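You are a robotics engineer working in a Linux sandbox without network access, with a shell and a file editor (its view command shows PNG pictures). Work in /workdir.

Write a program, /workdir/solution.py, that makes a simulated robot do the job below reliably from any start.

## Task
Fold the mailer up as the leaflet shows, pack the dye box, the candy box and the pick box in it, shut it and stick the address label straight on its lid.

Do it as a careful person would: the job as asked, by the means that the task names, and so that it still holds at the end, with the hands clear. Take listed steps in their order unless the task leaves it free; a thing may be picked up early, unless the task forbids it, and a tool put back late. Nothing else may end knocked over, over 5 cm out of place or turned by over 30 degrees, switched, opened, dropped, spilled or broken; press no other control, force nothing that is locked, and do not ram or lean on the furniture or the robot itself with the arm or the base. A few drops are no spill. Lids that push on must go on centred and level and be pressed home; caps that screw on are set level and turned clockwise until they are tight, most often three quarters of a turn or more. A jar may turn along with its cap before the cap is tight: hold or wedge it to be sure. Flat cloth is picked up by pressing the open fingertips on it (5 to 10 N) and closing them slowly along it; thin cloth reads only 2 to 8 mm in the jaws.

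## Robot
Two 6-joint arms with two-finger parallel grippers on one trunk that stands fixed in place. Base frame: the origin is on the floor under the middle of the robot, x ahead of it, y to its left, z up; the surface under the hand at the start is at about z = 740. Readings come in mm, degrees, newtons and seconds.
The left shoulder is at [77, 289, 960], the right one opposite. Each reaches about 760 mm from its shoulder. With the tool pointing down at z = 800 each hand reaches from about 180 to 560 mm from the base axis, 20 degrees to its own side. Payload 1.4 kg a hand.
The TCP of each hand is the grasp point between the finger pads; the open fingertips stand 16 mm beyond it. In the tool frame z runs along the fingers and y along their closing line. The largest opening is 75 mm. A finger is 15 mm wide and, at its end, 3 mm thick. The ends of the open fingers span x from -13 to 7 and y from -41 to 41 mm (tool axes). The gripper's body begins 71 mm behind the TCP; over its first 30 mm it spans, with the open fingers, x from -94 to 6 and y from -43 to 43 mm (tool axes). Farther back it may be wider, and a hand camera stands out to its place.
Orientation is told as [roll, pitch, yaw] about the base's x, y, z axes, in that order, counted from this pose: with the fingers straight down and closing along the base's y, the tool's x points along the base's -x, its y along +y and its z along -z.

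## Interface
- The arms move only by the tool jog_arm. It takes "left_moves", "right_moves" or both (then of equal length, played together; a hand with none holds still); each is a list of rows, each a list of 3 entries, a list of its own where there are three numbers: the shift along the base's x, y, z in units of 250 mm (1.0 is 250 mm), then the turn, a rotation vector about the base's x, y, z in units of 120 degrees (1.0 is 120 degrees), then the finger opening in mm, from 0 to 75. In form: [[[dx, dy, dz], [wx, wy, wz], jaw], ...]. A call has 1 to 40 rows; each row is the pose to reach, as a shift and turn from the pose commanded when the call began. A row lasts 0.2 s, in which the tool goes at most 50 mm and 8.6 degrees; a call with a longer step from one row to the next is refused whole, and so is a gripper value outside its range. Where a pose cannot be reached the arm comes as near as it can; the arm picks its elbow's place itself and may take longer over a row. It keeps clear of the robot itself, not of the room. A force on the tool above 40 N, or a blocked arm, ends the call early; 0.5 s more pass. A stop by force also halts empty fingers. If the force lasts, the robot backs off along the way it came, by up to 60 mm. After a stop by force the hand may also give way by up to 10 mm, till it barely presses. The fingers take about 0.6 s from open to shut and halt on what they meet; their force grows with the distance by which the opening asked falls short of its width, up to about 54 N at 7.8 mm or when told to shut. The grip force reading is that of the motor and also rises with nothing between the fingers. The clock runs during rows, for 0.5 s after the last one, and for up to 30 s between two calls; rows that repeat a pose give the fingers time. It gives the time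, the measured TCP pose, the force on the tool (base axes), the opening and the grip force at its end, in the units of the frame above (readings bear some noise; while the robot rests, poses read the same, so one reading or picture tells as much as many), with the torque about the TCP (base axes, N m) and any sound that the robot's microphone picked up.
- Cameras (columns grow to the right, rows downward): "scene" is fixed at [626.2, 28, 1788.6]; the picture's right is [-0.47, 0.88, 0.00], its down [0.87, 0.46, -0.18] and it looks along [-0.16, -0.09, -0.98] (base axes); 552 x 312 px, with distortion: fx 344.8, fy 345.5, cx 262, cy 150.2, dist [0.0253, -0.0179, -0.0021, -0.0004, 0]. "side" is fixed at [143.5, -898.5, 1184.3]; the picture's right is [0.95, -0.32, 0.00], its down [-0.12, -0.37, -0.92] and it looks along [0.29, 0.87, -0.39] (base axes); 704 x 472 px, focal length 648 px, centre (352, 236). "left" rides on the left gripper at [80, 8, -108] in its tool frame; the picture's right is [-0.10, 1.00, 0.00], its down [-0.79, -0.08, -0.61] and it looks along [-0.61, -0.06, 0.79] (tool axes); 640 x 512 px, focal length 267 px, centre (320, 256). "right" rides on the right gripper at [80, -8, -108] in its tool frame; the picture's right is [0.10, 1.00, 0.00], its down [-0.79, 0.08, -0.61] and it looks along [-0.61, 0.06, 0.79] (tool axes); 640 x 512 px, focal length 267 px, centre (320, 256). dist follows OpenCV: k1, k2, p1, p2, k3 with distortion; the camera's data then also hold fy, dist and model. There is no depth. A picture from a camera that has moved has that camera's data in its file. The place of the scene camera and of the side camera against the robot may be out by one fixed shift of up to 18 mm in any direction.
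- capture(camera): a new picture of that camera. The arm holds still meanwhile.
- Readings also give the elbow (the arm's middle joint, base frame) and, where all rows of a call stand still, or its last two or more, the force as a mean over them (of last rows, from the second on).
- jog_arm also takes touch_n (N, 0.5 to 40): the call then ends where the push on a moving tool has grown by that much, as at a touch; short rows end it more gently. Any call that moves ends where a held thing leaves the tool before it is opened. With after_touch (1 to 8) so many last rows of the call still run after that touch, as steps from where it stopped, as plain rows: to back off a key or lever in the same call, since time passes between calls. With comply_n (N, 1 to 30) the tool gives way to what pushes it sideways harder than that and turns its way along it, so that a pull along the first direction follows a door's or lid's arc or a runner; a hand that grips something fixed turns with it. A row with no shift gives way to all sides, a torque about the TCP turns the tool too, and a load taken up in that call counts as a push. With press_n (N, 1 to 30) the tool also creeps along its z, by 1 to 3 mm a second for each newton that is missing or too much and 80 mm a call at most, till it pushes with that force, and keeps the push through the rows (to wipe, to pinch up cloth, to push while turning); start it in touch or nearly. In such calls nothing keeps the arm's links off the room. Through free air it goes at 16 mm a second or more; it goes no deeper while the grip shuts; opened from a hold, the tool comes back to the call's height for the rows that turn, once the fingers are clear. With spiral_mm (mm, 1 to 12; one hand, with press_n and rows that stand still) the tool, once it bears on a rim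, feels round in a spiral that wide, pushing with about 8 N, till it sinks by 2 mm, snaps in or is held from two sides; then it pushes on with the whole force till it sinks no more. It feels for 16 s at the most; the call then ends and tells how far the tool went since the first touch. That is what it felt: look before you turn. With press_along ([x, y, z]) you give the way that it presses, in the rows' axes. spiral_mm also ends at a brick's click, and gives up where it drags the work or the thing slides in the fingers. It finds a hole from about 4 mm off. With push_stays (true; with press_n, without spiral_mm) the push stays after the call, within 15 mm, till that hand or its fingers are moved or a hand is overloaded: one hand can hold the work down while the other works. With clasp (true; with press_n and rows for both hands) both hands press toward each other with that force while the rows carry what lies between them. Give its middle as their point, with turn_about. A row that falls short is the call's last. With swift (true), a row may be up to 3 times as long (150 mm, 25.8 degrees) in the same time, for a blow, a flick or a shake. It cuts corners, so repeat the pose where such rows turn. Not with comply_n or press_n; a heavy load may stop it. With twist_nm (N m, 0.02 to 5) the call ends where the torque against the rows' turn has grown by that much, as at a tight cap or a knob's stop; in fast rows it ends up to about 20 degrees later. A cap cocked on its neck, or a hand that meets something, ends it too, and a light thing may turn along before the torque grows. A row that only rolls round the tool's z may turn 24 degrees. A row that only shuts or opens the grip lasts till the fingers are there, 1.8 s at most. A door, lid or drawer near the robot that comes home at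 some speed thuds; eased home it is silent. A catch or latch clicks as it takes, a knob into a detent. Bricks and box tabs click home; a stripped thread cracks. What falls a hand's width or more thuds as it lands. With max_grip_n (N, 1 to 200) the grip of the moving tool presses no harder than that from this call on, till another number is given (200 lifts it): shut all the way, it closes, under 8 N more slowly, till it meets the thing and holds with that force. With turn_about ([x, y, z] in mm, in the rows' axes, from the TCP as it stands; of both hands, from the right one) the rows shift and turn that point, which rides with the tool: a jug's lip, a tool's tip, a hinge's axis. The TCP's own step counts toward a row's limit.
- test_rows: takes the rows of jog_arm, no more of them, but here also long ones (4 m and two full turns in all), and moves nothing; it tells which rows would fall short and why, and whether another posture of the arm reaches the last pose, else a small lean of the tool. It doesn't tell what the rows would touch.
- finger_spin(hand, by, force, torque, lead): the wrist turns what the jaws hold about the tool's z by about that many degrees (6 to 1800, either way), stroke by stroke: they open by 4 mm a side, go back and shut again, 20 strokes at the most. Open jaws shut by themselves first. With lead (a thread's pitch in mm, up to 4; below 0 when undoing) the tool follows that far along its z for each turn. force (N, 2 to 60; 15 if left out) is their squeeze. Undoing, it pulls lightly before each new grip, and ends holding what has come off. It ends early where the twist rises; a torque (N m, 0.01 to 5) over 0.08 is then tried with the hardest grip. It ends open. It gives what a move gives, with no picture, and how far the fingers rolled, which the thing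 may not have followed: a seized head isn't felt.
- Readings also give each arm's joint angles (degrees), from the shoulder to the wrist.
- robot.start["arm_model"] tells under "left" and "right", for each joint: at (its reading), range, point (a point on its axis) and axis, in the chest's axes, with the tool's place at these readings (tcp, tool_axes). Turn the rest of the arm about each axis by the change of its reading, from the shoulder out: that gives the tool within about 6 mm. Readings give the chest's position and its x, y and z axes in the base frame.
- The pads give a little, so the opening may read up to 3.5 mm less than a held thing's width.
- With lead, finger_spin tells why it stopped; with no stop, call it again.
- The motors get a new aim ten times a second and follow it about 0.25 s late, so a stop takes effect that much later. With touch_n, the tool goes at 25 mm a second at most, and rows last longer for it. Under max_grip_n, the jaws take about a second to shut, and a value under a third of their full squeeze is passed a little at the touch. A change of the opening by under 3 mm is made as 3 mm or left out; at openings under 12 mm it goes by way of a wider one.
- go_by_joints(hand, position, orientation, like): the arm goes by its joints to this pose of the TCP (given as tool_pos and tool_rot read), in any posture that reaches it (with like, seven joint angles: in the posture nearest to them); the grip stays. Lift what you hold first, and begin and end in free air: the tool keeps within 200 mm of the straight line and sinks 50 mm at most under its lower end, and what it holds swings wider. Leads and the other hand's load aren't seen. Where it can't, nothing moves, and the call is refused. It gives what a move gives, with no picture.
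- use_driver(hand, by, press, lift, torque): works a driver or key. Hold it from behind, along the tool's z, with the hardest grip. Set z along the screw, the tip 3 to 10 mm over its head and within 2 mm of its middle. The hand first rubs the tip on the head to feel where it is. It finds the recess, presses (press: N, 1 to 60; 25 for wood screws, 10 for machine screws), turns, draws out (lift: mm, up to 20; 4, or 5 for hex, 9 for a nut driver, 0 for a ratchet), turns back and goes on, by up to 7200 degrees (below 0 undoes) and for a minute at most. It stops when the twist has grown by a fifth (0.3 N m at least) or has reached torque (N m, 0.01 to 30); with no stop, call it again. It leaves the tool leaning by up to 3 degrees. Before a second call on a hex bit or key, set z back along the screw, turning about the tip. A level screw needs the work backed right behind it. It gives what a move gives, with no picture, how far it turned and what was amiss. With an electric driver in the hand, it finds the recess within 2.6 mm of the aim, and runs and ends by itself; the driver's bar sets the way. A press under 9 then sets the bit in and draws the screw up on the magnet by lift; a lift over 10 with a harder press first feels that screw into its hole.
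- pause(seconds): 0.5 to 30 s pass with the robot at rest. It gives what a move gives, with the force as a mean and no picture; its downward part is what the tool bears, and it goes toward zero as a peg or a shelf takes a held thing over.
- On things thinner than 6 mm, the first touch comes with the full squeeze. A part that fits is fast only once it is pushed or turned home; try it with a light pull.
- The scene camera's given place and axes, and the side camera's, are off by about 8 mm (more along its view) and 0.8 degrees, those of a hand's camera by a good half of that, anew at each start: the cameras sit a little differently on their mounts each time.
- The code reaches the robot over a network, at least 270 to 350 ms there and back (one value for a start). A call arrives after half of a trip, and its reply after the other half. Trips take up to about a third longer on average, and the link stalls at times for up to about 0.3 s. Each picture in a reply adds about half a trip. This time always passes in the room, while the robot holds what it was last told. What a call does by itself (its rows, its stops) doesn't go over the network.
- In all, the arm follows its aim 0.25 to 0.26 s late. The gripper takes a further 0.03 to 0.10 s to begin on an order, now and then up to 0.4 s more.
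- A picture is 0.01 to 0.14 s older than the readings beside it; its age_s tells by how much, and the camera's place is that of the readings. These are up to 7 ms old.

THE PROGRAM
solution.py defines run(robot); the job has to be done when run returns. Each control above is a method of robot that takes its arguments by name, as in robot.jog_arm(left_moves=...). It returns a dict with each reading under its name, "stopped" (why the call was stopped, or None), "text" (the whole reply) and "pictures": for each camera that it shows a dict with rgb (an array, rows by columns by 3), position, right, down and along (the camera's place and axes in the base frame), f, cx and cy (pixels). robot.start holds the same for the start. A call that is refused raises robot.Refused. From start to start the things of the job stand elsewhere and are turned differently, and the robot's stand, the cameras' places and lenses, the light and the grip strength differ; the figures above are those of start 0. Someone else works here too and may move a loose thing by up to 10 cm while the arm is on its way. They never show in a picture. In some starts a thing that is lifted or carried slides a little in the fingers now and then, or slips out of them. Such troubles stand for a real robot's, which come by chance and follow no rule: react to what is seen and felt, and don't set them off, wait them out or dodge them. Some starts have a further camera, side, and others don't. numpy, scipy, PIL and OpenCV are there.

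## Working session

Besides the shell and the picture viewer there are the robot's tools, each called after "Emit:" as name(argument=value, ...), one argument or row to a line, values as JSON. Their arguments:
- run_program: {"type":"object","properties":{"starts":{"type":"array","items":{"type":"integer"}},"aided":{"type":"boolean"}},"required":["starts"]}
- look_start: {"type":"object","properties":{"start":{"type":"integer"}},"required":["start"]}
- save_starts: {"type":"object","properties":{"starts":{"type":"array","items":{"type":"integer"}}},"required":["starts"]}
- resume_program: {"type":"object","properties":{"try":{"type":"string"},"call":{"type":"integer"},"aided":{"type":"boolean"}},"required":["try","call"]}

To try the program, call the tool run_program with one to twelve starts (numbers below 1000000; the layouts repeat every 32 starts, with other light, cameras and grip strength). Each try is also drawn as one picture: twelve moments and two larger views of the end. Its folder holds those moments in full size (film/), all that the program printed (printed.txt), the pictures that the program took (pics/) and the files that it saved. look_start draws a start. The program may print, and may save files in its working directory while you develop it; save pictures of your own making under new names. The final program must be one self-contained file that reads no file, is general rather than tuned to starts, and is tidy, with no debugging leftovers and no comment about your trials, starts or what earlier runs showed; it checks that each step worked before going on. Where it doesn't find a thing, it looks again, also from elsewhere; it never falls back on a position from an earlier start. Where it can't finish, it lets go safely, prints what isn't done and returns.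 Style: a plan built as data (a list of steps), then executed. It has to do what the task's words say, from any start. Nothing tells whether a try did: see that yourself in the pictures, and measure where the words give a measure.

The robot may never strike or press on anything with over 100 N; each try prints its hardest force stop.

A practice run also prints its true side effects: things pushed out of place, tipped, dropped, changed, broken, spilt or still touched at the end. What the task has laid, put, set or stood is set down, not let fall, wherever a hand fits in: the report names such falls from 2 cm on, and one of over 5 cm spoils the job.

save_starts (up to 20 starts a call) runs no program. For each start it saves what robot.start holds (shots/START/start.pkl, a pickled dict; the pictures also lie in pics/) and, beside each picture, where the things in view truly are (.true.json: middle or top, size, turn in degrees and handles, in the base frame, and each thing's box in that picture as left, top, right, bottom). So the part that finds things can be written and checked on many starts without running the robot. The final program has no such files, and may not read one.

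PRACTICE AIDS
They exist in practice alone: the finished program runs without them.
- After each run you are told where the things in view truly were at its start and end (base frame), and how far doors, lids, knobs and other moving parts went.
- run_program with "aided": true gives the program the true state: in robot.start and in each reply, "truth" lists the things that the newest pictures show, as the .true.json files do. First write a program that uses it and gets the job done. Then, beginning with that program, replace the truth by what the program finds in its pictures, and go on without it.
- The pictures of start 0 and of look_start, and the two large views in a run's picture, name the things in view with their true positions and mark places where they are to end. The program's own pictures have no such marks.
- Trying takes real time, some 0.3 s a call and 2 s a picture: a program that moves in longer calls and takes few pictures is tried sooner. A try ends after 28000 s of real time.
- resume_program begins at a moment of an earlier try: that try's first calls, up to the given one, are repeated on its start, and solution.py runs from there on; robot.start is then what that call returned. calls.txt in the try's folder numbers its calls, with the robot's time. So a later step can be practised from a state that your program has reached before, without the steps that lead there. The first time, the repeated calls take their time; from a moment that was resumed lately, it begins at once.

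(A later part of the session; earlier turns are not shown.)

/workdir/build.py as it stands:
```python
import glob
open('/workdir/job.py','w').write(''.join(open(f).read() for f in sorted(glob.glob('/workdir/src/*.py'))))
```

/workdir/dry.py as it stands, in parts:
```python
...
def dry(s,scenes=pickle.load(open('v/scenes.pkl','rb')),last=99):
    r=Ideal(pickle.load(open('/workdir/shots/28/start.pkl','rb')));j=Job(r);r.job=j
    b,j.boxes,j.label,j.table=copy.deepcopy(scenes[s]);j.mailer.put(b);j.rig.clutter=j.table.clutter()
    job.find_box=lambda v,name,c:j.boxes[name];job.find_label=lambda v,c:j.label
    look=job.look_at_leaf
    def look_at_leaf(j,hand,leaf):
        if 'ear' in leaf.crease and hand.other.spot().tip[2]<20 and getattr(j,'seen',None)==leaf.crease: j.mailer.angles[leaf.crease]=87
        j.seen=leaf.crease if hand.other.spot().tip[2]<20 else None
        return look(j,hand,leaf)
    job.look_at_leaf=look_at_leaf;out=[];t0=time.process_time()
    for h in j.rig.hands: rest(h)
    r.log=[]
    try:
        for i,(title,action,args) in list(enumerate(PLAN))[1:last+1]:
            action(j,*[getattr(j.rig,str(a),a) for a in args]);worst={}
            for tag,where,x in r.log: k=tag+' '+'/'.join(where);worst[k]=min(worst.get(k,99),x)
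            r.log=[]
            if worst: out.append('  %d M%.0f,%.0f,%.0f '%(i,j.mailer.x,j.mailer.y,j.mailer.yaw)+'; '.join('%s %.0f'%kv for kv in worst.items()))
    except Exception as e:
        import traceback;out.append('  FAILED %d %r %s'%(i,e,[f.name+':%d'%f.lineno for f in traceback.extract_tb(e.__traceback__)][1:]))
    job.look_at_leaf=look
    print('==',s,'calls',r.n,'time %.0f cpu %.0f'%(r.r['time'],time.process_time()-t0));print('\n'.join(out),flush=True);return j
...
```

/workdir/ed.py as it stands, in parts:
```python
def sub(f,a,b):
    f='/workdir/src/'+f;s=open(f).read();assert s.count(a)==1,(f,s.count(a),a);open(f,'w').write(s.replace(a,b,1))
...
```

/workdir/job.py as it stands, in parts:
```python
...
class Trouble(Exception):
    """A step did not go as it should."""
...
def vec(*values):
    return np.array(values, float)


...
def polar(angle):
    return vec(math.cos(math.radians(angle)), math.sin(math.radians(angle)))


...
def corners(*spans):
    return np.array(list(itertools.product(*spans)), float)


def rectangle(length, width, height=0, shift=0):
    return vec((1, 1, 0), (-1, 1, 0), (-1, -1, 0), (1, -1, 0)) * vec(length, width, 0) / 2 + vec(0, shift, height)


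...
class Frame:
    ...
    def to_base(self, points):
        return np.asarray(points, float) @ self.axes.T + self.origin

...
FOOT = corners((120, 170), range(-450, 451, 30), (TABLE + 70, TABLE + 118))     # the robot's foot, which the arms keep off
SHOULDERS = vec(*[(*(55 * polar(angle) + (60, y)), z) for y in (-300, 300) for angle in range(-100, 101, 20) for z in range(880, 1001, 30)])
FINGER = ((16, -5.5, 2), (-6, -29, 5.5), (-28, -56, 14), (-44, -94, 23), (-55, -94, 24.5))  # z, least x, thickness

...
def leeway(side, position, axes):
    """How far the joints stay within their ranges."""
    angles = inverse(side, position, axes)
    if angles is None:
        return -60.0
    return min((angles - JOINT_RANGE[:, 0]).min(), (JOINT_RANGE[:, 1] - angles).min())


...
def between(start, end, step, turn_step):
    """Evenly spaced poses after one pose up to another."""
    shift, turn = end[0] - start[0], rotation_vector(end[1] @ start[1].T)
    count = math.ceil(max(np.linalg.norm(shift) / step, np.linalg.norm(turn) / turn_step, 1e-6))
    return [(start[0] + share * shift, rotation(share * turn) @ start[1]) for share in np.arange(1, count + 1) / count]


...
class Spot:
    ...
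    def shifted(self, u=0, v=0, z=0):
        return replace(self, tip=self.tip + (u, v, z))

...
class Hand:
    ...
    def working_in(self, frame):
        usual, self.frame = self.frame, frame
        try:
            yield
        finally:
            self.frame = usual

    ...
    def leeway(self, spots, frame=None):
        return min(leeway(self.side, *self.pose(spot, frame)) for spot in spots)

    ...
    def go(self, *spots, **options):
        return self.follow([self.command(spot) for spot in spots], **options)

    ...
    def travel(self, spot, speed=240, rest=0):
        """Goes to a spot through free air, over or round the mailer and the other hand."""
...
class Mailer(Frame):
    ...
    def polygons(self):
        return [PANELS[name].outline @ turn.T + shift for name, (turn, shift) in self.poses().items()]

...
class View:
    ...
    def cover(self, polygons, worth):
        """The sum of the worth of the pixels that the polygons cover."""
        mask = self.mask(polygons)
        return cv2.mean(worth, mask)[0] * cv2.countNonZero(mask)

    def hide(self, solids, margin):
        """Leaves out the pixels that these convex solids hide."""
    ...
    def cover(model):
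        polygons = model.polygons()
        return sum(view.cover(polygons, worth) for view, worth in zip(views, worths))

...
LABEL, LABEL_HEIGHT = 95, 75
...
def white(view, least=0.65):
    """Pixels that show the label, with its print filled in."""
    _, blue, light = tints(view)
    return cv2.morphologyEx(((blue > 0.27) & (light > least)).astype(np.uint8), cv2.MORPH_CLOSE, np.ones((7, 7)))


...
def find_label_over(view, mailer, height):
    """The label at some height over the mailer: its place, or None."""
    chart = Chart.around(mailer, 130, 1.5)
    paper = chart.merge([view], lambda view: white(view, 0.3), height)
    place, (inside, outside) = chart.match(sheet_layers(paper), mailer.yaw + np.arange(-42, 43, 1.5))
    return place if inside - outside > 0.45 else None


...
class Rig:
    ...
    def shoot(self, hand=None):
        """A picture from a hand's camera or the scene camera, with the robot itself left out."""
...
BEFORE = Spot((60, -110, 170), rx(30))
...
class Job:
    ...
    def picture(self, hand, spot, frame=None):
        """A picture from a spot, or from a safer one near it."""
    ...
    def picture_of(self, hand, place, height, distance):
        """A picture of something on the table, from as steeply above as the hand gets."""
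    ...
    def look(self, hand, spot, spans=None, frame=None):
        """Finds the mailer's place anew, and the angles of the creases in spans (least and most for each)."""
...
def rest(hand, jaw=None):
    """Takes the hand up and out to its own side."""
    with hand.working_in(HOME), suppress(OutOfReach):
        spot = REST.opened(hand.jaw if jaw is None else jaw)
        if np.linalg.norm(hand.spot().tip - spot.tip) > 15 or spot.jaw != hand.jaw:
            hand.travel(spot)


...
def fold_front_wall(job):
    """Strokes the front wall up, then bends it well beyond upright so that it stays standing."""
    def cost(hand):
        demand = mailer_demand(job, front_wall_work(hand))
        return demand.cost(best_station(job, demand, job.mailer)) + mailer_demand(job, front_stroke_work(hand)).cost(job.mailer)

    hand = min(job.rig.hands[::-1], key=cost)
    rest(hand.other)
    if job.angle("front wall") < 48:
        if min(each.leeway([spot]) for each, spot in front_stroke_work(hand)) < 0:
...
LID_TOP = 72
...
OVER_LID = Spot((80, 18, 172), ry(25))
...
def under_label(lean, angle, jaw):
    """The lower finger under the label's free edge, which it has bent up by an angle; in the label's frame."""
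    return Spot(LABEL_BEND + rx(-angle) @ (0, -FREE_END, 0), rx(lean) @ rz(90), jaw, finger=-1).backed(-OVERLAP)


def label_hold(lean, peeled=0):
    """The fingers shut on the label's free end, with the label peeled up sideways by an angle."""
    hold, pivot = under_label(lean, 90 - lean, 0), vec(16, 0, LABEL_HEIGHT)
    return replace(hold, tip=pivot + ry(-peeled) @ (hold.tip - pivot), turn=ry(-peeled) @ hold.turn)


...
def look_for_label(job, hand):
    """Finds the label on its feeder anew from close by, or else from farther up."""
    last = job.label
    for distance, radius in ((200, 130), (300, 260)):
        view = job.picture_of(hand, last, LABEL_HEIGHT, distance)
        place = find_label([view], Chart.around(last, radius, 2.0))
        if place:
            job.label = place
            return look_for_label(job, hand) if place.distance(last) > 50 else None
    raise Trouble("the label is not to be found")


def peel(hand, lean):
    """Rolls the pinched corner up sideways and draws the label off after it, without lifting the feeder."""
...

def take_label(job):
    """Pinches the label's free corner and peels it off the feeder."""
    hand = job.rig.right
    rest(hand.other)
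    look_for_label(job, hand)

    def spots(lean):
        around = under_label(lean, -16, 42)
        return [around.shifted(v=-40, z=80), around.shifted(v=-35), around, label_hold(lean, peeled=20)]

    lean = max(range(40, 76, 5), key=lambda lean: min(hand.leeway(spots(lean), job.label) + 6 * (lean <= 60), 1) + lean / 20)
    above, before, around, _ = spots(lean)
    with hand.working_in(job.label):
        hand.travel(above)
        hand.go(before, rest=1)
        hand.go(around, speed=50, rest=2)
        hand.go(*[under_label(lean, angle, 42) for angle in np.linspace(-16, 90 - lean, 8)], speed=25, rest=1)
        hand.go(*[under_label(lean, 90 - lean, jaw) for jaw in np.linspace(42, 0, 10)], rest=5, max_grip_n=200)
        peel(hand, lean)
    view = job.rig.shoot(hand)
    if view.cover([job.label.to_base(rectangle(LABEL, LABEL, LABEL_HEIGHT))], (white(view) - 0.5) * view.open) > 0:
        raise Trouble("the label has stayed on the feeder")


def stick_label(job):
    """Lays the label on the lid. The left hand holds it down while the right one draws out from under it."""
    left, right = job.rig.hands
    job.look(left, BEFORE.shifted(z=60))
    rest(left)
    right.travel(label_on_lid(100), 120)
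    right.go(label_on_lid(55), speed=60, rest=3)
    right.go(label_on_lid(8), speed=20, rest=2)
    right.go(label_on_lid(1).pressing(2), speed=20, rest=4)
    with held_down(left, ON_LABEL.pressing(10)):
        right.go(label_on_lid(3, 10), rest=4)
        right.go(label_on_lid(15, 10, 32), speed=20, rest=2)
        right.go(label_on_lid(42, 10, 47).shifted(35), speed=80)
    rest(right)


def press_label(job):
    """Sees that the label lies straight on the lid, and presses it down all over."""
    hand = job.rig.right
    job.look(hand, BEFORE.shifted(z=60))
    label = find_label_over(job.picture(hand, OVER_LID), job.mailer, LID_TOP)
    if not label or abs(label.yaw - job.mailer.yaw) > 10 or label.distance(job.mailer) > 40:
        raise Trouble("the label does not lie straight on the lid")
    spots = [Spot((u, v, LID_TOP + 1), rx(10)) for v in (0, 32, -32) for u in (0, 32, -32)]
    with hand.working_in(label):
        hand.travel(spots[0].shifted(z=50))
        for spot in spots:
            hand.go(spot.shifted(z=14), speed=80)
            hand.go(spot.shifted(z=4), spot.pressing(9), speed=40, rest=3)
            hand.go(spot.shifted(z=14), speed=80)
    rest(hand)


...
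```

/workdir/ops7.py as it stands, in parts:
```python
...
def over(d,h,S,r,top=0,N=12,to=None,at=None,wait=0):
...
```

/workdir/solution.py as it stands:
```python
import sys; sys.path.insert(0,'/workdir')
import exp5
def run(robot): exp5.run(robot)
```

```bash
cd /workdir; cat > /tmp/e.py <<'EOF'
import sys; sys.path.insert(0,'/workdir')
from ed import *
sub('l_label.py','''        view = job.picture_of(hand, last, LABEL_HEIGHT, distance)
''','''        view = job.picture_of(hand, last, LABEL_HEIGHT, distance)
        view.hide(job.mailer.polygons(), 2)
''')
between('l_label.py','def take_label','def stick_label','''def label_approach(lean):
    """Above the label's free corner, before it, round it, and with it rolled up."""
    around = under_label(lean, -16, 42)
    return [around.shifted(v=-40, z=80), around.shifted(v=-35), around, label_hold(lean, peeled=20)]


def label_lean(job, hand):
    """The flattest grip that the arm reaches. A steep one kinks the label, so the hand rather turns a little to spare it."""
    return max(range(40, 76, 5), key=lambda lean: min(hand.leeway(label_approach(lean), job.label) + 6 * (lean <= 60), 1) + lean / 20)


def label_shows(job, hand):
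    """Whether the hand's camera shows the label at its place on the feeder."""
    view = job.rig.shoot(hand)
    return view.cover([job.label.to_base(rectangle(LABEL, LABEL, LABEL_HEIGHT))], (white(view) - 0.5) * view.open) > 0


def take_label(job):
    """Pinches the label's free corner and peels it off the feeder."""
    hand = job.rig.right
    rest(hand.other)
    for _ in range(2):
        look_for_label(job, hand)
        lean = label_lean(job, hand)
        above, before, around, _ = label_approach(lean)
        with hand.working_in(job.label):
            hand.travel(above)
        if label_shows(job, hand):
            break
    with hand.working_in(job.label):
        hand.go(before, rest=1)
        hand.go(around, speed=50, rest=2)
        hand.go(*[under_label(lean, angle, 42) for angle in np.linspace(-16, 90 - lean, 8)], speed=25, rest=1)
        hand.go(*[under_label(lean, 90 - lean, jaw) for jaw in np.linspace(42, 0, 10)], rest=5, max_grip_n=200)
        peel(hand, lean)
    if label_shows(job, hand):
        raise Trouble("the label has stayed on the feeder")


''')
sub('l_label.py','''def press_label(job):
    """Sees that the label lies straight on the lid, and presses it down all over."""
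    hand = job.rig.right
    job.look(hand, BEFORE.shifted(z=60))
    label = find_label_over(job.picture(hand, OVER_LID), job.mailer, LID_TOP)
''','''def look_at_lid(job, hand):
    """The label's place on the lid, or None."""
    job.look(hand, BEFORE.shifted(z=60))
    return find_label_over(job.picture(hand, OVER_LID), job.mailer, LID_TOP)


def press_label(job):
    """Sees that the label has come along and lies straight on the lid, and presses it down all over."""
    hand = job.rig.right
    label = look_at_lid(job, hand)
    if not label:
        take_label(job)
        stick_label(job)
        label = look_at_lid(job, hand)
''')
sub('i_fold.py','''then bends it well beyond upright so that it stays standing."""''','''then bends it well beyond upright and holds it there till the crease has set."""''')
sub('b_arm.py','''SHOULDERS = vec(*[(*(55 * polar(angle) + (60, y)), z) for y in (-300, 300) for angle in range(-100, 101, 20) for z in range(880, 1001, 30)])
''','''SHOULDERS = vec(*[(*(55 * polar(angle) + (60, y)), z) for angle, y, z in corners(range(-100, 101, 20), (-300, 300), range(880, 1001, 30))])
''')
EOF
python3 /tmp/e.py; python3 build.py; cat src/d_view.py src/d_view2.py; python3 -m pyflakes job.py 2>&1 | head; (timeout 200 python3 dry.py 2 2>&1 | tail -15)
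```

```text
# ---------------------------------------------------------------- pictures

def sample(image, pixels, fill=0.0):
    grid = np.asarray(pixels, np.float32).reshape(len(pixels), -1, 2)
    if not grid.size:
        return np.zeros(pixels.shape[:-1])
    return cv2.remap(image, grid, None, cv2.INTER_LINEAR, borderValue=fill).reshape(pixels.shape[:-1])


class View:
    """A picture, the pose of its camera and what its pixels look like."""

    def __init__(self, picture):
        self.position = vec(*picture["position"])
        self.axes = vec(picture["right"], picture["down"], picture["along"]).T
        self.focal, self.centre = vec(picture["f"], picture.get("fy", picture["f"])), vec(picture["cx"], picture["cy"])
        self.rgb = picture["rgb"]
        if "dist" in picture:
            lens = vec((self.focal[0], 0, self.centre[0]), (0, self.focal[1], self.centre[1]), (0, 0, 1))
            self.rgb = cv2.undistort(self.rgb, lens, vec(*picture["dist"]))
        red, green, blue = cv2.split(cv2.GaussianBlur(self.rgb.astype(np.float32), (0, 0), 0.7) + 3)
        self.light, self.red, self.blue = green, np.log(red / green), np.log(blue / green)
        self.redness, self.shade = red - 1.7 * green, np.log(green + 8)
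        self.card = ((self.red > 0.53) & ((self.blue > np.minimum(-0.6, 0.25 - 1.3 * self.red)) | (green < 32)) & (red > 22)).astype(np.float32)
        self.open = np.ones_like(self.card)

    def moved(self, change):
        """The same picture with its camera shifted (first three values) and turned (last three)."""
        other = copy.copy(self)
        other.position, other.axes = self.position + change[:3], rotation(change[3:]) @ self.axes
        return other

    def project(self, points):
        local = (points - self.position) @ self.axes
        return local[..., :2] / np.maximum(local[..., 2:], 1) * self.focal + self.centre

    def outline(self, polygon):
        """A polygon in the picture, cut off close before the lens."""
        depth = (polygon - self.position) @ self.axes[:, 2] - 20
        if depth.min() > 0:
            return self.project(polygon)
        kept = []
        for a, b, da, db in zip(polygon, np.roll(polygon, -1, axis=0), depth, np.roll(depth, -1)):
            if da > 0:
                kept.append(a)
            if da * db < 0:
                kept.append(a + (b - a) * da / (da - db))
        return self.project(np.reshape(kept, (-1, 3)))

    def mask(self, polygons):
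        mask = np.zeros(self.card.shape, np.uint8)
        for polygon in polygons:
            pixels = self.outline(polygon)
            if len(pixels):
                cv2.fillPoly(mask, [(pixels * 8).astype(np.int32)], 1, shift=3)
        return mask

    def cover(self, polygons, worth):
        """The sum of the worth of the pixels that the polygons cover."""
        mask = self.mask(polygons)
        return cv2.mean(worth, mask)[0] * cv2.countNonZero(mask)

    def hide(self, solids, margin):
        """Leaves out the pixels that these convex solids hide."""
        mask = np.zeros(self.card.shape, np.uint8)
        for solid in solids:
            points = ((solid[:, None] + solid[None]) / 2).reshape(-1, 3)
            points = points[(points - self.position) @ self.axes[:, 2] > 20]
            if len(points) > 2:
                cv2.fillConvexPoly(mask, cv2.convexHull(self.project(points).astype(np.int32)), 1)
        self.open[cv2.dilate(mask, np.ones((2 * margin + 1,) * 2, np.uint8)) > 0] = 0

    def card_worth(self):
        return (2 * self.card - 1) * self.open

    def find_rim(self, mailer, names, reach):
        """Matches the outline of the panels against the background with the card's edge in the picture.

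        Returns each match's panel, its place on the flat blank, the pixel found and the normal there.
        """
        panels, flat, placed, out = mailer.rim(self.position, names)
        free = np.isinf(mailer.first_hit(self.position, np.vstack([placed + out * 1.5, placed + out * 5])))
        keep = free.reshape(2, -1).all(axis=0) & ((placed - self.position) @ self.axes[:, 2] > 40)
        panels, flat, pixels = panels[keep], flat[keep], self.project(placed[keep])
        normals = self.project(placed[keep] + out[keep]) - pixels
        normals /= np.linalg.norm(normals, axis=1, keepdims=True)
        steps = np.arange(-reach - 3, reach + 3.1, 0.5)
        line = pixels[:, None] + normals[:, None] * steps[:, None]
        redness, card, seen = sample(self.redness, line), sample(self.card, line), sample(self.open, line)
        fall = redness[:, :-2] - redness[:, 2:]
        before, here, after = fall[:, 4:-6], fall[:, 5:-5], fall[:, 6:-4]
        edge = (here >= before) & (here > after) & (here > 6) & (card[:, :-12] > 0.9) & (card[:, 12:] < 0.1)
        edge &= (seen[:, :-12] > 0.9) & (seen[:, 12:] > 0.9)
        offsets = steps[6:-6] + (before - after) / np.minimum(before + after - 2 * here, -1e-6) / 4
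        nearest = np.where(edge, np.abs(offsets), np.inf).argmin(axis=1)
        rows = np.flatnonzero(edge.any(axis=1))
        found = pixels[rows] + normals[rows] * offsets[rows, nearest[rows], None]
        self.sought = int(sample(self.open, pixels).sum())
        return panels[rows], flat[rows], found, normals[rows]


def fit(views, mailer, spread, place_spread=None, creases=(), names=tuple(PANELS), reaches=(8, 4, 2.5)):
    """Fits the cameras, the mailer's place and some of its creases to the card's edges in the pictures.

    spread and place_spread tell how far the cameras and the place may be off. Returns the views,
    the mailer, the information matrix and how many edge points fit.
    """
    sigma = np.concatenate([np.tile(spread, len(views)), place_spread or (1e-3,) * 3, [4.0] * len(creases)])
    change, first = np.zeros(len(sigma)), 6 * len(views)

    def state(change):
        angles = {name: mailer.angles[name] + step for name, step in zip(creases, change[first + 3:])}
        model = mailer.changed(vec(mailer.x, mailer.y, mailer.yaw) + change[first:first + 3], **angles)
        return [view.moved(change[6 * i:6 * i + 6]) for i, view in enumerate(views)], model

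    def misfit(change):
        moved, model = state(change)
        poses, errors = model.poses(), []
        for view, (groups, flat, found, normals) in zip(moved, matches):
            placed = np.zeros_like(flat)
            for name, rows in groups.items():
                placed[rows] = flat[rows] @ poses[name][0].T + poses[name][1]
            errors.append(((view.project(placed) - found) * normals).sum(axis=1))
        return np.concatenate(errors)

    for reach in reaches:
        moved, model = state(change)
        matches = [view.find_rim(model, names, reach) for view in moved]
        matches = [({name: panels == name for name in set(panels)}, *rest) for panels, *rest in matches]
        errors, scale = misfit(change), max(0.7, reach / 4)
        slopes = np.array([(misfit(change + step) - errors) / 0.01 for step in np.eye(len(change)) * 0.01]).T
        for _ in range(4):
            weights = 0.25 / (scale ** 2 + errors ** 2)
            information = slopes.T @ (slopes * weights[:, None])
            change -= np.linalg.solve(information + np.diag(sigma ** -2), slopes.T @ (weights * errors) + change / sigma ** 2)
            errors = misfit(change)
    return *state(change), information, (int((np.abs(errors) < 1.5).sum()), sum(view.sought for view in moved))


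def edge_support(view, mailer, names):
    """How well the picture bears out the outlines of these panels, also where card lies behind them."""
    panels, _, placed, out = mailer.rim(view.position, names)
    weights = np.where(np.char.endswith(panels, "wing"), 2.0, 5.0)      # edge on, a wing borrows the lid's outline
    seen = (mailer.first_hit(view.position, placed + out * 1.5) > 0.98) & ((placed - view.position) @ view.axes[:, 2] > 40)
    pixels = view.project(placed[seen])
    normals = view.project(placed[seen] + out[seen]) - pixels
    size = np.linalg.norm(normals, axis=1, keepdims=True)
    normals /= size
    across = sample(view.shade, pixels[:, None] + normals[:, None] * vec(-3, -1, 1, 3)[:, None])
    along = sample(view.shade, pixels[:, None] + normals[:, None, ::-1] * vec((2, -2), (-2, 2)))
    step = np.abs(across[:, 2] - across[:, 1]) + np.abs(across[:, 3] - across[:, 0]) / 3 - np.abs(along[:, 0] - along[:, 1]) / 3
    step = np.maximum(step, 0) ** 2
    return float((step / (step + 0.05) - 0.35) @ (sample(view.open, pixels) * size[:, 0] * weights[seen]))


def scan_crease(views, mailer, name, low, high):
    """The angle of one crease that the pictures bear out best, with a slight lean to the one expected."""
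    names, worths = with_children([name]), [view.card_worth() for view in views]

    def score(angle):
        model = mailer.changed(**{name: angle})
        polygons = model.polygons()
        support = sum(edge_support(view, model, names) + view.cover(polygons, worth) / 25 for view, worth in zip(views, worths))
        return support - 0.1 * abs(angle - mailer.angles[name])

    best = max(np.arange(low, high + 1, 2.5), key=score)
    return max(best + np.arange(-1.5, 1.6, 0.75), key=score)


def locate(views, mailer, spans, far=False):
    """Finds the mailer's place, and the creases in spans, near where they are expected.

    Returns the mailer as seen and the share of its expected outline that the pictures show.
    """
    worths = [view.card_worth() for view in views]
    spread, still = (1, 1, 1, 0.15, 0.15, 0.15), [name for name in PANELS if name not in with_children(spans)]

    def cover(model):
        polygons = model.polygons()
        return sum(view.cover(polygons, worth) for view, worth in zip(views, worths))

    def covering(model):
        return model.changed(climb(lambda place: cover(model.changed(place)), (model.x, model.y, model.yaw), (8, 8, 4))[0])

    def fitted(model, spans):
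        moved, model, _, _ = fit(views, model, spread, (10, 10, 4), names=still)
        for name, span in spans.items():
            model.angles[name] = scan_crease(moved, model, name, *span)
        _, model, _, (found, sought) = fit(views, model, spread, (5, 5, 2), tuple(spans), reaches=(4, 2.5))
        return model, found / max(sought, 40)

    if far:
        shifts = corners(range(-120, 121, 30), range(-120, 121, 30), range(-45, 46, 15))
        mailer = max((mailer.changed(shift + (mailer.x, mailer.y, mailer.yaw)) for shift in shifts), key=cover)
    results = [fitted(covering(mailer), spans)]
    if results[0][1] < 0.7:
        results += [fitted(mailer, spans), fitted(covering(results[0][0]), spans)]
        for name, (low, high) in list(spans.items())[:1]:
            start = max((covering(mailer.changed(**{name: angle})) for angle in np.linspace(low, high, 2 + int((high - low) / 15))), key=cover)
            results.append(fitted(start, {**spans, name: (start.angles[name] - 10, start.angles[name] + 10)}))
    return max(results, key=lambda result: result[1] + cover(result[0]) / 4000 / len(views))


class Chart:
    """A grid of cells on the table, in base axes, to lay pictures down on."""

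    def __init__(self, x=(60, 1000), y=(-750, 650), cell=4.0):
        self.corner, self.cell = vec(x[0], y[0]), cell
        self.x, self.y = np.meshgrid(np.arange(*x, cell), np.arange(*y, cell))

    @classmethod
    def around(cls, place, radius, cell):
        return cls((place.x - radius, place.x + radius), (place.y - radius, place.y + radius), cell)

    def lay(self, view, image, height=0):
        return sample(image, view.project(np.dstack([self.x, self.y, np.full_like(self.x, TABLE + height)])))

    def index(self, points):
        return (np.asarray(points)[..., :2] - self.corner) / self.cell

    def draw(self, polygons):
        mask = np.zeros(self.x.shape, np.uint8)
        for polygon in polygons:
            cv2.fillPoly(mask, [(self.index(polygon) * 8).astype(np.int32)], 1, shift=3)
        return mask

    def merge(self, views, evidence, height=0):
        """The mean of some evidence over the pictures, with steep views counting most."""
        total, weights = 0, 1e-3
        for view in views:
            slant = np.hypot(self.x - view.position[0], self.y - view.position[1]) / (view.position[2] - TABLE - height)
            weight = self.lay(view, view.open * np.where(view.rgb[..., 0] > 250, 0.1, 1).astype(np.float32), height)
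            weight /= (1 + slant ** 2) ** 2
            total, weights = total + weight * self.lay(view, evidence(view).astype(np.float32), height), weights + weight
        return (total / weights).astype(np.float32)

    def match(self, layers, yaws):
        """The best place for a pattern, and the mean of each layer's evidence there.

        A layer is (evidence, weight, polygons, polygons to leave out).
        """
        radius = self.cell * (2 + max(np.hypot(*polygon.T[:2]).max() for layer in layers for polygon in layer[2]) // self.cell)
        stencil, pad = Chart((-radius, radius + 1), (-radius, radius + 1), self.cell), int(radius / self.cell)
        found = []
        for yaw in yaws:
            turn, means = rz(yaw).T, []
            for evidence, _, polygons, holes in layers:
                shape = stencil.draw([each @ turn for each in polygons]) > stencil.draw([each @ turn for each in holes])
                means.append(cv2.matchTemplate(np.pad(evidence, pad), (shape / shape.sum()).astype(np.float32), cv2.TM_CCORR))
            _, score, _, cell = cv2.minMaxLoc(sum(layer[1] * mean for layer, mean in zip(layers, means)))
            found.append((score, Frame(*(self.corner + vec(*cell) * self.cell), yaw), vec(*[mean[cell[::-1]] for mean in means])))
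        return max(found, key=lambda each: each[0])[1:]


def find_blank(views):
    """The flat blank, wherever it lies, and how well it fits (1 at best)."""
    chart, polygons = Chart(cell=8.0), [panel.outline for panel in PANELS.values()]
    card = chart.merge(views, lambda view: view.card)
    border = [polygon + (*(30 * polar(angle)), 0) for polygon in polygons for angle in range(0, 360, 90)]
    place, (inside, outside) = chart.match([(card, 1, polygons, []), (card, -0.6, border, polygons)], range(-180, 180, 5))
    return Mailer(place.x, place.y, place.yaw), inside - 0.6 * outside


def align(view, blank):
    """Fits a camera that may be several degrees off to the flat blank. Returns its change and that one's information."""
    worth, polygons = view.card_worth(), blank.polygons()
    rough = climb(lambda turn: view.moved(vec(0, 0, 0, *turn)).cover(polygons, worth), (0, 0, 0), (2, 2, 2), 2)[0]
    (fitted,), _, information, (count, _) = fit([view.moved(vec(0, 0, 0, *rough))], blank, (15, 15, 15, 5, 5, 5),
                                           reaches=(18, 10, 6, 4, 2.5, 2))
    return fitted, information[:6, :6], count


# ---------------------------------------------------------------- the table, the boxes and the label

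BOX_HEIGHT = 16
BOXES = {"pick box": (90, 45), "candy box": (80, 50), "dye box": (85, 52)}
LABEL, LABEL_HEIGHT = 95, 75
CLUTTER = 75        # what stands on the table is taken to be this high
TRUNK = 150.0       # the robot's own foot reaches this far ahead


def wood_colour(views, blank):
    """Red, blue and light of the table round the blank, as one camera shows them."""
    chart = Chart(cell=8.0)
    shape = chart.draw(blank.polygons())
    ring = cv2.dilate(shape, np.ones((11, 11))) > cv2.dilate(shape, np.ones((5, 5)))
    pixels = [np.dstack([chart.lay(view, image) for image in (view.red, view.blue, view.light)])
              [ring & (chart.lay(view, view.open) > 0.9)] for view in views]
    return np.median(np.vstack(pixels), axis=0)


def tints(view):
    """How much redder, bluer and lighter than the table each pixel is."""
    return view.red - view.wood[0], view.blue - view.wood[1], view.light / view.wood[2]


def bare(view):
    """Pixels that show the table or the card."""
    red, blue, light = tints(view)
    return ((np.abs(red - 0.06) < 0.19) & (np.abs(blue + 0.02) < 0.21) & (light > 0.25)) | (view.card > 0)


def box_colour(view, name):
    red, blue, light = tints(view)
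    return {"pick box": (red > 0.15) & (blue < np.minimum(-0.2, 0.5 - 1.4 * red)), "candy box": (red < -0.28) & (blue < 0.2),
            "dye box": (red > -0.2) & (blue > np.maximum(0.38, 0.25 + 0.5 * red)) & ((light > 0.3) | (red > 0.2))}[name]


def find_box(views, name, chart):
    """A box that lies on the table, known by its size, its colour and the eye printed on it: its place, or None."""
    length, width = BOXES[name]
    table = chart.merge(views, bare, BOX_HEIGHT - 4)
    other = chart.merge(views, lambda view: ~bare(view), BOX_HEIGHT - 4)
    colour = chart.merge(views, lambda view: box_colour(view, name), BOX_HEIGHT - 4)
    eye = chart.merge(views, lambda view: tints(view)[1] > 0.22, BOX_HEIGHT)
    top = [rectangle(length + 2, width + 2)]
    layers = [(other, 1, top, []), (np.minimum(2 * colour, 1), 0.6, top, []), (table, 0.8, [rectangle(length + 26, width + 26)], top),
              (np.minimum(1.5 * eye, 1), 0.5, [rectangle(20, 20) + (0.27 * length, 0, 0)], [])]
    place, _ = chart.match(layers, range(0, 360, 6))
    place, shares = chart.match(layers, place.yaw + np.arange(-4, 5, 2))
    return place if (shares > (0.55, 0.3, 0.45, 0.35)).all() else None


def white(view, least=0.65):
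    """Pixels that show the label, with its print filled in."""
    _, blue, light = tints(view)
    return cv2.morphologyEx(((blue > 0.27) & (light > least)).astype(np.uint8), cv2.MORPH_CLOSE, np.ones((7, 7)))


def sheet_layers(paper):
    sheet = [rectangle(LABEL, LABEL)]
    return [(paper, 1, sheet, []), (paper, -1, [rectangle(LABEL + 24, LABEL + 24)], sheet)]


def find_label(views, chart):
    """The label on its feeder: its place (v points from its free end to the feeder), or None."""
    dark = chart.merge(views, lambda view: (tints(view)[2] < 0.55) & ~bare(view), LABEL_HEIGHT)
    layers = sheet_layers(chart.merge(views, white, LABEL_HEIGHT))
    layers.append((dark, 0.6, [rectangle(120, 118, shift=35)], [rectangle(LABEL, LABEL)]))
    place, _ = chart.match(layers, range(-138, -41, 6))
    place, (inside, outside, feeder) = chart.match(layers, place.yaw + np.arange(-4, 4.1, 0.5))
    return place if inside - outside > 0.45 and feeder > 0.1 else None


def find_label_over(view, mailer, height):
    """The label at some height over the mailer: its place, or None."""
    chart = Chart.around(mailer, 130, 1.5)
    paper = chart.merge([view], lambda view: white(view, 0.3), height)
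    place, (inside, outside) = chart.match(sheet_layers(paper), mailer.yaw + np.arange(-42, 43, 1.5))
    return place if inside - outside > 0.45 else None


def signed_distance(mask, cell):
    return ((ndimage.distance_transform_edt(mask) - ndimage.distance_transform_edt(mask == 0)) * cell).astype(np.float32)


def box_outline(name, place, margin=0):
    return place.to_base(rectangle(BOXES[name][0] + 2 * margin, BOXES[name][1] + 2 * margin))


class Table:
    """Where the table top is and what stands on it, apart from the mailer and the boxes."""

    def __init__(self, views, blank, boxes, label):
        self.chart = chart = Chart()
        free = (chart.merge(views, bare) > 0.4) | (cv2.dilate(chart.draw(blank.polygons()), np.ones((3, 3))) > 0)
        pieces, _ = ndimage.label(ndimage.binary_opening(free, np.ones((3, 3))))
        free = pieces == np.bincount(pieces.ravel())[1:].argmax() + 1
        self.front = max(TRUNK, np.median([row[cells].min() for row, cells in zip(chart.x, free) if cells.sum() > 50]))
        top = np.zeros(free.shape, np.uint8)
        cv2.fillConvexPoly(top, cv2.convexHull(cv2.findNonZero((free & (chart.x >= self.front)).astype(np.uint8))), 1)
        loose = chart.draw([box_outline(name, place, 15) for name, place in boxes.items()])
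        inner = ndimage.binary_erosion(top, iterations=3) & (loose == 0)
        blue = ndimage.median_filter(np.where(loose, 0.1, chart.merge(views, lambda view: np.clip(tints(view)[1], -0.05, 0.5))), 3)
        pale = (ndimage.white_tophat(blue, 30) > 0.11) & (cv2.dilate(chart.draw(blank.polygons()), np.ones((7, 7))) == 0)
        covered = ndimage.binary_opening(inner & (~free | pale & (blue > 0.1)), np.ones((2, 2)))
        feeder = chart.draw([label.to_base(rectangle(LABEL, LABEL)), label.to_base(rectangle(120, 118, shift=35))])
        self.taken = ndimage.binary_opening(ndimage.binary_closing(covered, np.ones((12, 12))), np.ones((7, 7))) | (feeder > 0)
        self.to_things, self.to_edge = signed_distance(~self.taken, chart.cell), signed_distance(top, chart.cell)

    def clutter(self):
        """Points on top of what stands on the table."""
        points = np.dstack([self.chart.x, self.chart.y, np.full_like(self.chart.x, TABLE + CLUTTER)])
        return points[::7, ::7][self.taken[::7, ::7]]

    def clear_of(self, polygons):
        """A function that tells how far points are from these polygons."""
        distances = signed_distance(self.chart.draw(polygons) == 0, self.chart.cell)
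        return lambda points: sample(distances, self.chart.index(points), 500.0) if polygons else np.full(len(points), 500.0)

    def room(self, points):
        """How far these points are from the nearest thing that stands on the table."""
        return sample(self.to_things, self.chart.index(points), 500.0)

    def inset(self, points):
        """How far within the table's edge these points are."""
        return sample(self.to_edge, self.chart.index(points), -100.0)
python3.13: No module named pyflakes
== 2 calls 597 time 1179 cpu 69
  1 M356,-49,-81 clutter l take_box/miss -12; clutter l move_box/take_box -15; clutter l park_box/move_box 2
  15 M372,-52,-104 slab r fold_left_wall/take_wall 5; WRIST l fold_left_wall/grip 11; WRIST l fold_left_wall 8; card l rest/travel 9; WRIST r fold_left_wall/carry 10; slab r fold_left_wall/carry 4; slab r release_wall/grip 4; slab r release_wall/nudge 5
  16 M372,-52,-104 WRIST l set_box_down/miss 10
  17 M372,-52,-104 WRIST l set_box_down/miss 10; WRIST l put_in_mailer/set_box_down 11; WRIST l set_box_down/grip 13
  19 M372,-52,-104 WRIST l held_by_front/take_wall 14; WRIST l take_wall/pinch 14
  21 M372,-52,-104 WRIST l held_by_front/take_wall 14; WRIST l take_wall/pinch 14; WRIST l release_wall/grip 11
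  22 M372,-52,-104 other l shut_lid/shut_from_upright 20
  23 M372,-52,-104 clutter r take_label -9; clutter r take_label/peel 6; reach r take_label/peel 1
  24 M372,-52,-104 other r stick_label 13
```

```bash
cd /workdir; python3 build.py; cp job.py solution.py; wc solution.py; python3 -c "import ast;ast.parse(open('solution.py').read())"; grep -n "truth\|open(\|pickle\|import " solution.py
```

```text
  2605  15207 124794 solution.py
6:import copy
7:import itertools
8:import math
9:import re
10:from contextlib import contextmanager, suppress
11:from dataclasses import dataclass, replace
13:import cv2
14:import numpy as np
15:from scipy import ndimage
16:from scipy.spatial.transform import Rotation
```

Emit:
run_program(
  starts=[300,301,303,304,306,307,309,310,313,315,317,318],
  aided=false,
)

```text
start 300: the program ran to its end; ended at 1571 s after 715 calls; force stops 0; side effects: none; picture: runs/143_start300/film.png
truly, at the start (base frame, mm): mailer middle [309.0, -67.0, 741.0], turned -104.0 degrees; dye box middle [260.0, 243.0, 748.0], turned 75.0 degrees; mailer inside top [313.0, -68.0, 743.0], turned -104.0 degrees; candy box middle [500.0, 174.0, 748.0], turned 101.0 degrees; pick box middle [354.0, -398.0, 748.0], turned -79.0 degrees; address label middle [518.0, -306.0, 815.0], turned -90.0 degrees; mailer right back ear middle [368.0, -212.0, 741.0], turned to 0.0 degrees (shut 90.0, open 0.0); mailer left front ear middle [250.0, 78.0, 741.0], turned to -0.0 degrees (shut 90.0, open 0.0); mailer right outer wall middle [276.0, -201.0, 741.0], turned to -0.0 degrees (shut 90.0, open 0.0); mailer left outer wall middle [343.0, 67.0, 741.0], turned to -0.0 degrees (shut 90.0, open 0.0); mailer right wall top middle [266.0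, -238.0, 741.0], turned to 0.0 degrees (shut 90.0, open 0.0); mailer front wall middle [219.0, -44.0, 741.0], turned to 0.0 degrees (shut 90.0, open 0.0); mailer left wall top middle [353.0, 105.0, 741.0], turned to 0.0 degrees (shut 90.0, open 0.0); mailer back wall middle [401.0, -90.0, 741.0], turned to -0.0 degrees (shut 90.0, open 0.0); mailer right lid wing middle [461.0, -227.0, 741.0], turned to 0.0 degrees (shut 90.0, open 0.0); mailer right inner wall middle [257.0, -275.0, 741.0], turned to 0.0 degrees (shut 90.0, open 0.0)
truly, at the end (base frame, mm): mailer middle [392.0, -88.0, 741.0], turned -101.0 degrees; dye box middle [391.0, -88.0, 751.0], turned 171.0 degrees; mailer inside top [396.0, -89.0, 743.0], turned -101.0 degrees; candy box middle [389.0, -86.0, 767.0], turned -8.0 degrees; pick box middle [392.0, -92.0, 782.0], turned -13.0 degrees; address label middle [389.0, -88.0, 811.0], turned -101.0 degrees; fresh egg middle [290.0, 356.0, 772.0], turned -90.0 degrees; fresh egg middle [290.0, 418.0, 772.0], turned -90.0 degrees; fresh egg middle [218.0, 356.0, 772.0], turned -90.0 degrees; mailer right wall top middle [372.0, -186.0, 812.0], turned to 80.5 degrees (shut 90.0, open 0.0); fresh egg middle [218.0, 418.0, 772.0], turned -90.0 degrees; cooker lid middle [437.0, 428.0, 778.0], turned -88.0 degrees; pulp tray middle [254.0, 418.0, 749.0], turned -90.0 degrees; fresh egg middle [290.0, 480.0, 772.0], turned -90.0 degrees; mailer right outer wall middle [371.0, -190.0, 777.0], turned to 89.7 degrees (shut 90.0, open 0.0); mailer right lid wing middle [375.0, -179.0, 783.0], turned to 89.2 degrees (shut 90.0, open 0.0)
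truly, parts that move: mailer right back ear turns from 90 (shut) to 0 (open) degrees: 0 at the start, 0 to 158.7 on the way, 89.5 at the end; mailer left front ear turns from 90 (shut) to 0 (open) degrees: -0 at the start, -44.7 to 157.4 on the way, 89.5 at the end; mailer right outer wall turns from 90 (shut) to 0 (open) degrees: -0 at the start, -1.2 to 90 on the way, 89.7 at the end; mailer left outer wall turns from 90 (shut) to 0 (open) degrees: -0 at the start, -0.6 to 90.4 on the way, 89.7 at the end; mailer right wall top turns from 90 (shut) to 0 (open) degrees: 0 at the start, -0.7 to 97.5 on the way, 80.5 at the end; mailer front wall turns from 90 (shut) to 0 (open) degrees: 0 at the start, 0 to 152.4 on the way, 89.3 at the end; mailer left wall top turns from 90 (shut) to 0 (open) degrees: 0 at the start, -1.1 to 81.4 on the way, 79 at the end; mailer back wall turns from 90 (shut) to 0 (open) degrees: -0 at the start, -7.6 to 91.1 on the way, 91 at the end

start 301: the program ran to its end; ended at 1459 s after 693 calls; force stops 0; side effects: none; picture: runs/143_start301/film.png
truly, at the start (base frame, mm): mailer middle [318.0, -29.0, 741.0], turned -107.0 degrees; dye box middle [301.0, 263.0, 748.0], turned -6.0 degrees; mailer inside top [322.0, -30.0, 743.0], turned -107.0 degrees; candy box middle [534.0, 268.0, 748.0], turned -99.0 degrees; pick box middle [375.0, -296.0, 748.0], turned -152.0 degrees; address label middle [583.0, -328.0, 815.0], turned -71.0 degrees; mailer left outer wall middle [357.0, 104.0, 741.0], turned to -0.0 degrees (shut 90.0, open 0.0); mailer left front ear middle [265.0, 119.0, 741.0], turned to -0.0 degrees (shut 90.0, open 0.0); mailer left wall top middle [368.0, 141.0, 741.0], turned to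 0.0 degrees (shut 90.0, open 0.0); mailer left inner wall middle [379.0, 177.0, 741.0], turned to 0.0 degrees (shut 90.0, open 0.0); mailer left back ear middle [443.0, 66.0, 741.0], turned to 0.0 degrees (shut 90.0, open 0.0); mailer front wall middle [228.0, -2.0, 741.0], turned to 0.0 degrees (shut 90.0, open 0.0); mailer back wall middle [408.0, -56.0, 741.0], turned to -0.0 degrees (shut 90.0, open 0.0); mailer right outer wall middle [278.0, -162.0, 741.0], turned to -0.0 degrees (shut 90.0, open 0.0); mailer right back ear middle [371.0, -176.0, 741.0], turned to 0.0 degrees (shut 90.0, open 0.0); mailer right wall top middle [268.0, -198.0, 741.0], turned to 0.0 degrees (shut 90.0, open 0.0)
truly, at the end (base frame, mm): mailer middle [393.0, -42.0, 741.0], turned -93.0 degrees; dye box middle [391.0, -43.0, 751.0], turned 176.0 degrees; mailer inside top [397.0, -43.0, 743.0], turned -93.0 degrees; candy box middle [393.0, -38.0, 767.0], turned 175.0 degrees; pick box middle [390.0, -45.0, 782.0], turned 176.0 degrees; address label middle [390.0, -49.0, 811.0], turned -93.0 degrees; fresh egg middle [340.0, 406.0, 772.0], turned -90.0 degrees; fresh egg middle [268.0, 406.0, 772.0], turned -90.0 degrees; fresh egg middle [340.0, 468.0, 772.0], turned -90.0 degrees; fresh egg middle [268.0, 468.0, 772.0], turned -90.0 degrees; pulp tray middle [304.0, 468.0, 749.0], turned -90.0 degrees; mailer right wall top middle [387.0, -142.0, 812.0], turned to 83.1 degrees (shut 90.0, open 0.0); fresh egg middle [340.0, 530.0, 772.0], turned -90.0 degrees; mailer right front ear middle [354.0, -140.0, 775.0], turned to 89.5 degrees (shut 90.0, open 0.0); mailer right outer wall middle [387.0, -146.0, 777.0], turned to 89.6 degrees (shut 90.0, open 0.0); fresh egg middle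 [268.0, 530.0, 772.0], turned -90.0 degrees
truly, parts that move: mailer left outer wall turns from 90 (shut) to 0 (open) degrees: -0 at the start, -1.3 to 90.1 on the way, 89.6 at the end; mailer left front ear turns from 90 (shut) to 0 (open) degrees: -0 at the start, -46.1 to 157.3 on the way, 89.5 at the end; mailer left wall top turns from 90 (shut) to 0 (open) degrees: 0 at the start, -1.4 to 97.9 on the way, 83.3 at the end; mailer left inner wall turns from 90 (shut) to 0 (open) degrees: 0 at the start, 0 to 110.9 on the way, 96.1 at the end; mailer left back ear turns from 90 (shut) to 0 (open) degrees: 0 at the start, 0 to 156.9 on the way, 89.5 at the end; mailer front wall turns from 90 (shut) to 0 (open) degrees: 0 at the start, 0 to 152.8 on the way, 89.3 at the end; mailer back wall turns from 90 (shut) to 0 (open) degrees: -0 at the start, -7 to 91.1 on the way, 91 at the end; mailer right outer wall turns from 90 (shut) to 0 (open) degrees: -0 at the start, -0.1 to 90.1 on the way, 89.6 at the end

start 303: the program ran to its end; ended at 1504 s after 726 calls; force stops 0; side effects: none; picture: runs/143_start303/film.png
truly, at the start (base frame, mm): mailer middle [478.0, -156.0, 741.0], turned -108.0 degrees; dye box middle [541.0, 154.0, 748.0], turned -116.0 degrees; mailer inside top [481.0, -157.0, 743.0], turned -108.0 degrees; candy box middle [685.0, 100.0, 748.0], turned 16.0 degrees; pick box middle [513.0, -445.0, 748.0], turned 111.0 degrees; address label middle [698.0, -420.0, 815.0], turned -94.0 degrees; fresh egg middle [418.0, 430.0, 772.0], turned -90.0 degrees; fresh egg middle [418.0, 368.0, 772.0], turned -90.0 degrees; fresh egg middle [418.0, 306.0, 772.0], turned -90.0 degrees; rack handle middle [407.0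, 505.0, 762.0], turned -90.0 degrees; pulp tray middle [454.0, 368.0, 749.0], turned -90.0 degrees; fresh egg middle [490.0, 430.0, 772.0], turned -90.0 degrees; fresh egg middle [490.0, 368.0, 772.0], turned -90.0 degrees; fresh egg middle [490.0, 306.0, 772.0], turned -90.0 degrees; water beaker middle [532.0, 488.0, 773.0], turned -90.0 degrees; mailer right inner wall middle [413.0, -361.0, 741.0], turned to 0.0 degrees (shut 90.0, open 0.0)
truly, at the end (base frame, mm): mailer middle [420.0, -96.0, 741.0], turned -105.0 degrees; dye box middle [417.0, -96.0, 751.0], turned 165.0 degrees; mailer inside top [424.0, -97.0, 743.0], turned -105.0 degrees; candy box middle [419.0, -97.0, 767.0], turned -14.0 degrees; pick box middle [417.0, -97.0, 782.0], turned 163.0 degrees; address label middle [419.0, -100.0, 811.0], turned -105.0 degrees; fresh egg middle [418.0, 306.0, 772.0], turned -90.0 degrees; fresh egg middle [418.0, 368.0, 772.0], turned -90.0 degrees; mailer right wall top middle [394.0, -193.0, 812.0], turned to 83.7 degrees (shut 90.0, open 0.0); fresh egg middle [418.0, 430.0, 772.0], turned -90.0 degrees; mailer right outer wall middle [393.0, -196.0, 777.0], turned to 89.6 degrees (shut 90.0, open 0.0); mailer right front ear middle [363.0, -184.0, 775.0], turned to 89.5 degrees (shut 90.0, open 0.0); pulp tray middle [454.0, 368.0, 749.0], turned -90.0 degrees; mailer right lid wing middle [398.0, -186.0, 783.0], turned to 89.2 degrees (shut 90.0, open 0.0); fresh egg middle [490.0, 306.0, 772.0], turned -90.0 degrees; mailer right inner wall middle [395.0, -189.0, 778.0], turned to 95.7 degrees (shut 90.0, open 0.0)
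truly, parts that move: mailer right inner wall turns from 90 (shut) to 0 (open) degrees: 0 at the start, 0 to 110.6 on the way, 95.7 at the end; mailer right wall top turns from 90 (shut) to 0 (open) degrees: 0 at the start, -0.3 to 94.7 on the way, 83.7 at the end; mailer right front ear turns from 90 (shut) to 0 (open) degrees: -0 at the start, -45.4 to 157.7 on the way, 89.5 at the end; mailer right outer wall turns from 90 (shut) to 0 (open) degrees: -0 at the start, -0.1 to 90.4 on the way, 89.6 at the end; mailer right back ear turns from 90 (shut) to 0 (open) degrees: 0 at the start, 0 to 159 on the way, 89.5 at the end; mailer left front ear turns from 90 (shut) to 0 (open) degrees: -0 at the start, -45.4 to 157.3 on the way, 89.5 at the end; mailer left outer wall turns from 90 (shut) to 0 (open) degrees: -0 at the start, -0.2 to 90.1 on the way, 89.7 at the end; mailer front wall turns from 90 (shut) to 0 (open) degrees: 0 at the start, -0.1 to 152.6 on the way, 89.3 at the end

start 304: the program ran to its end; ended at 1645 s after 782 calls; force stops 0; side effects: none; picture: runs/143_start304/film.png
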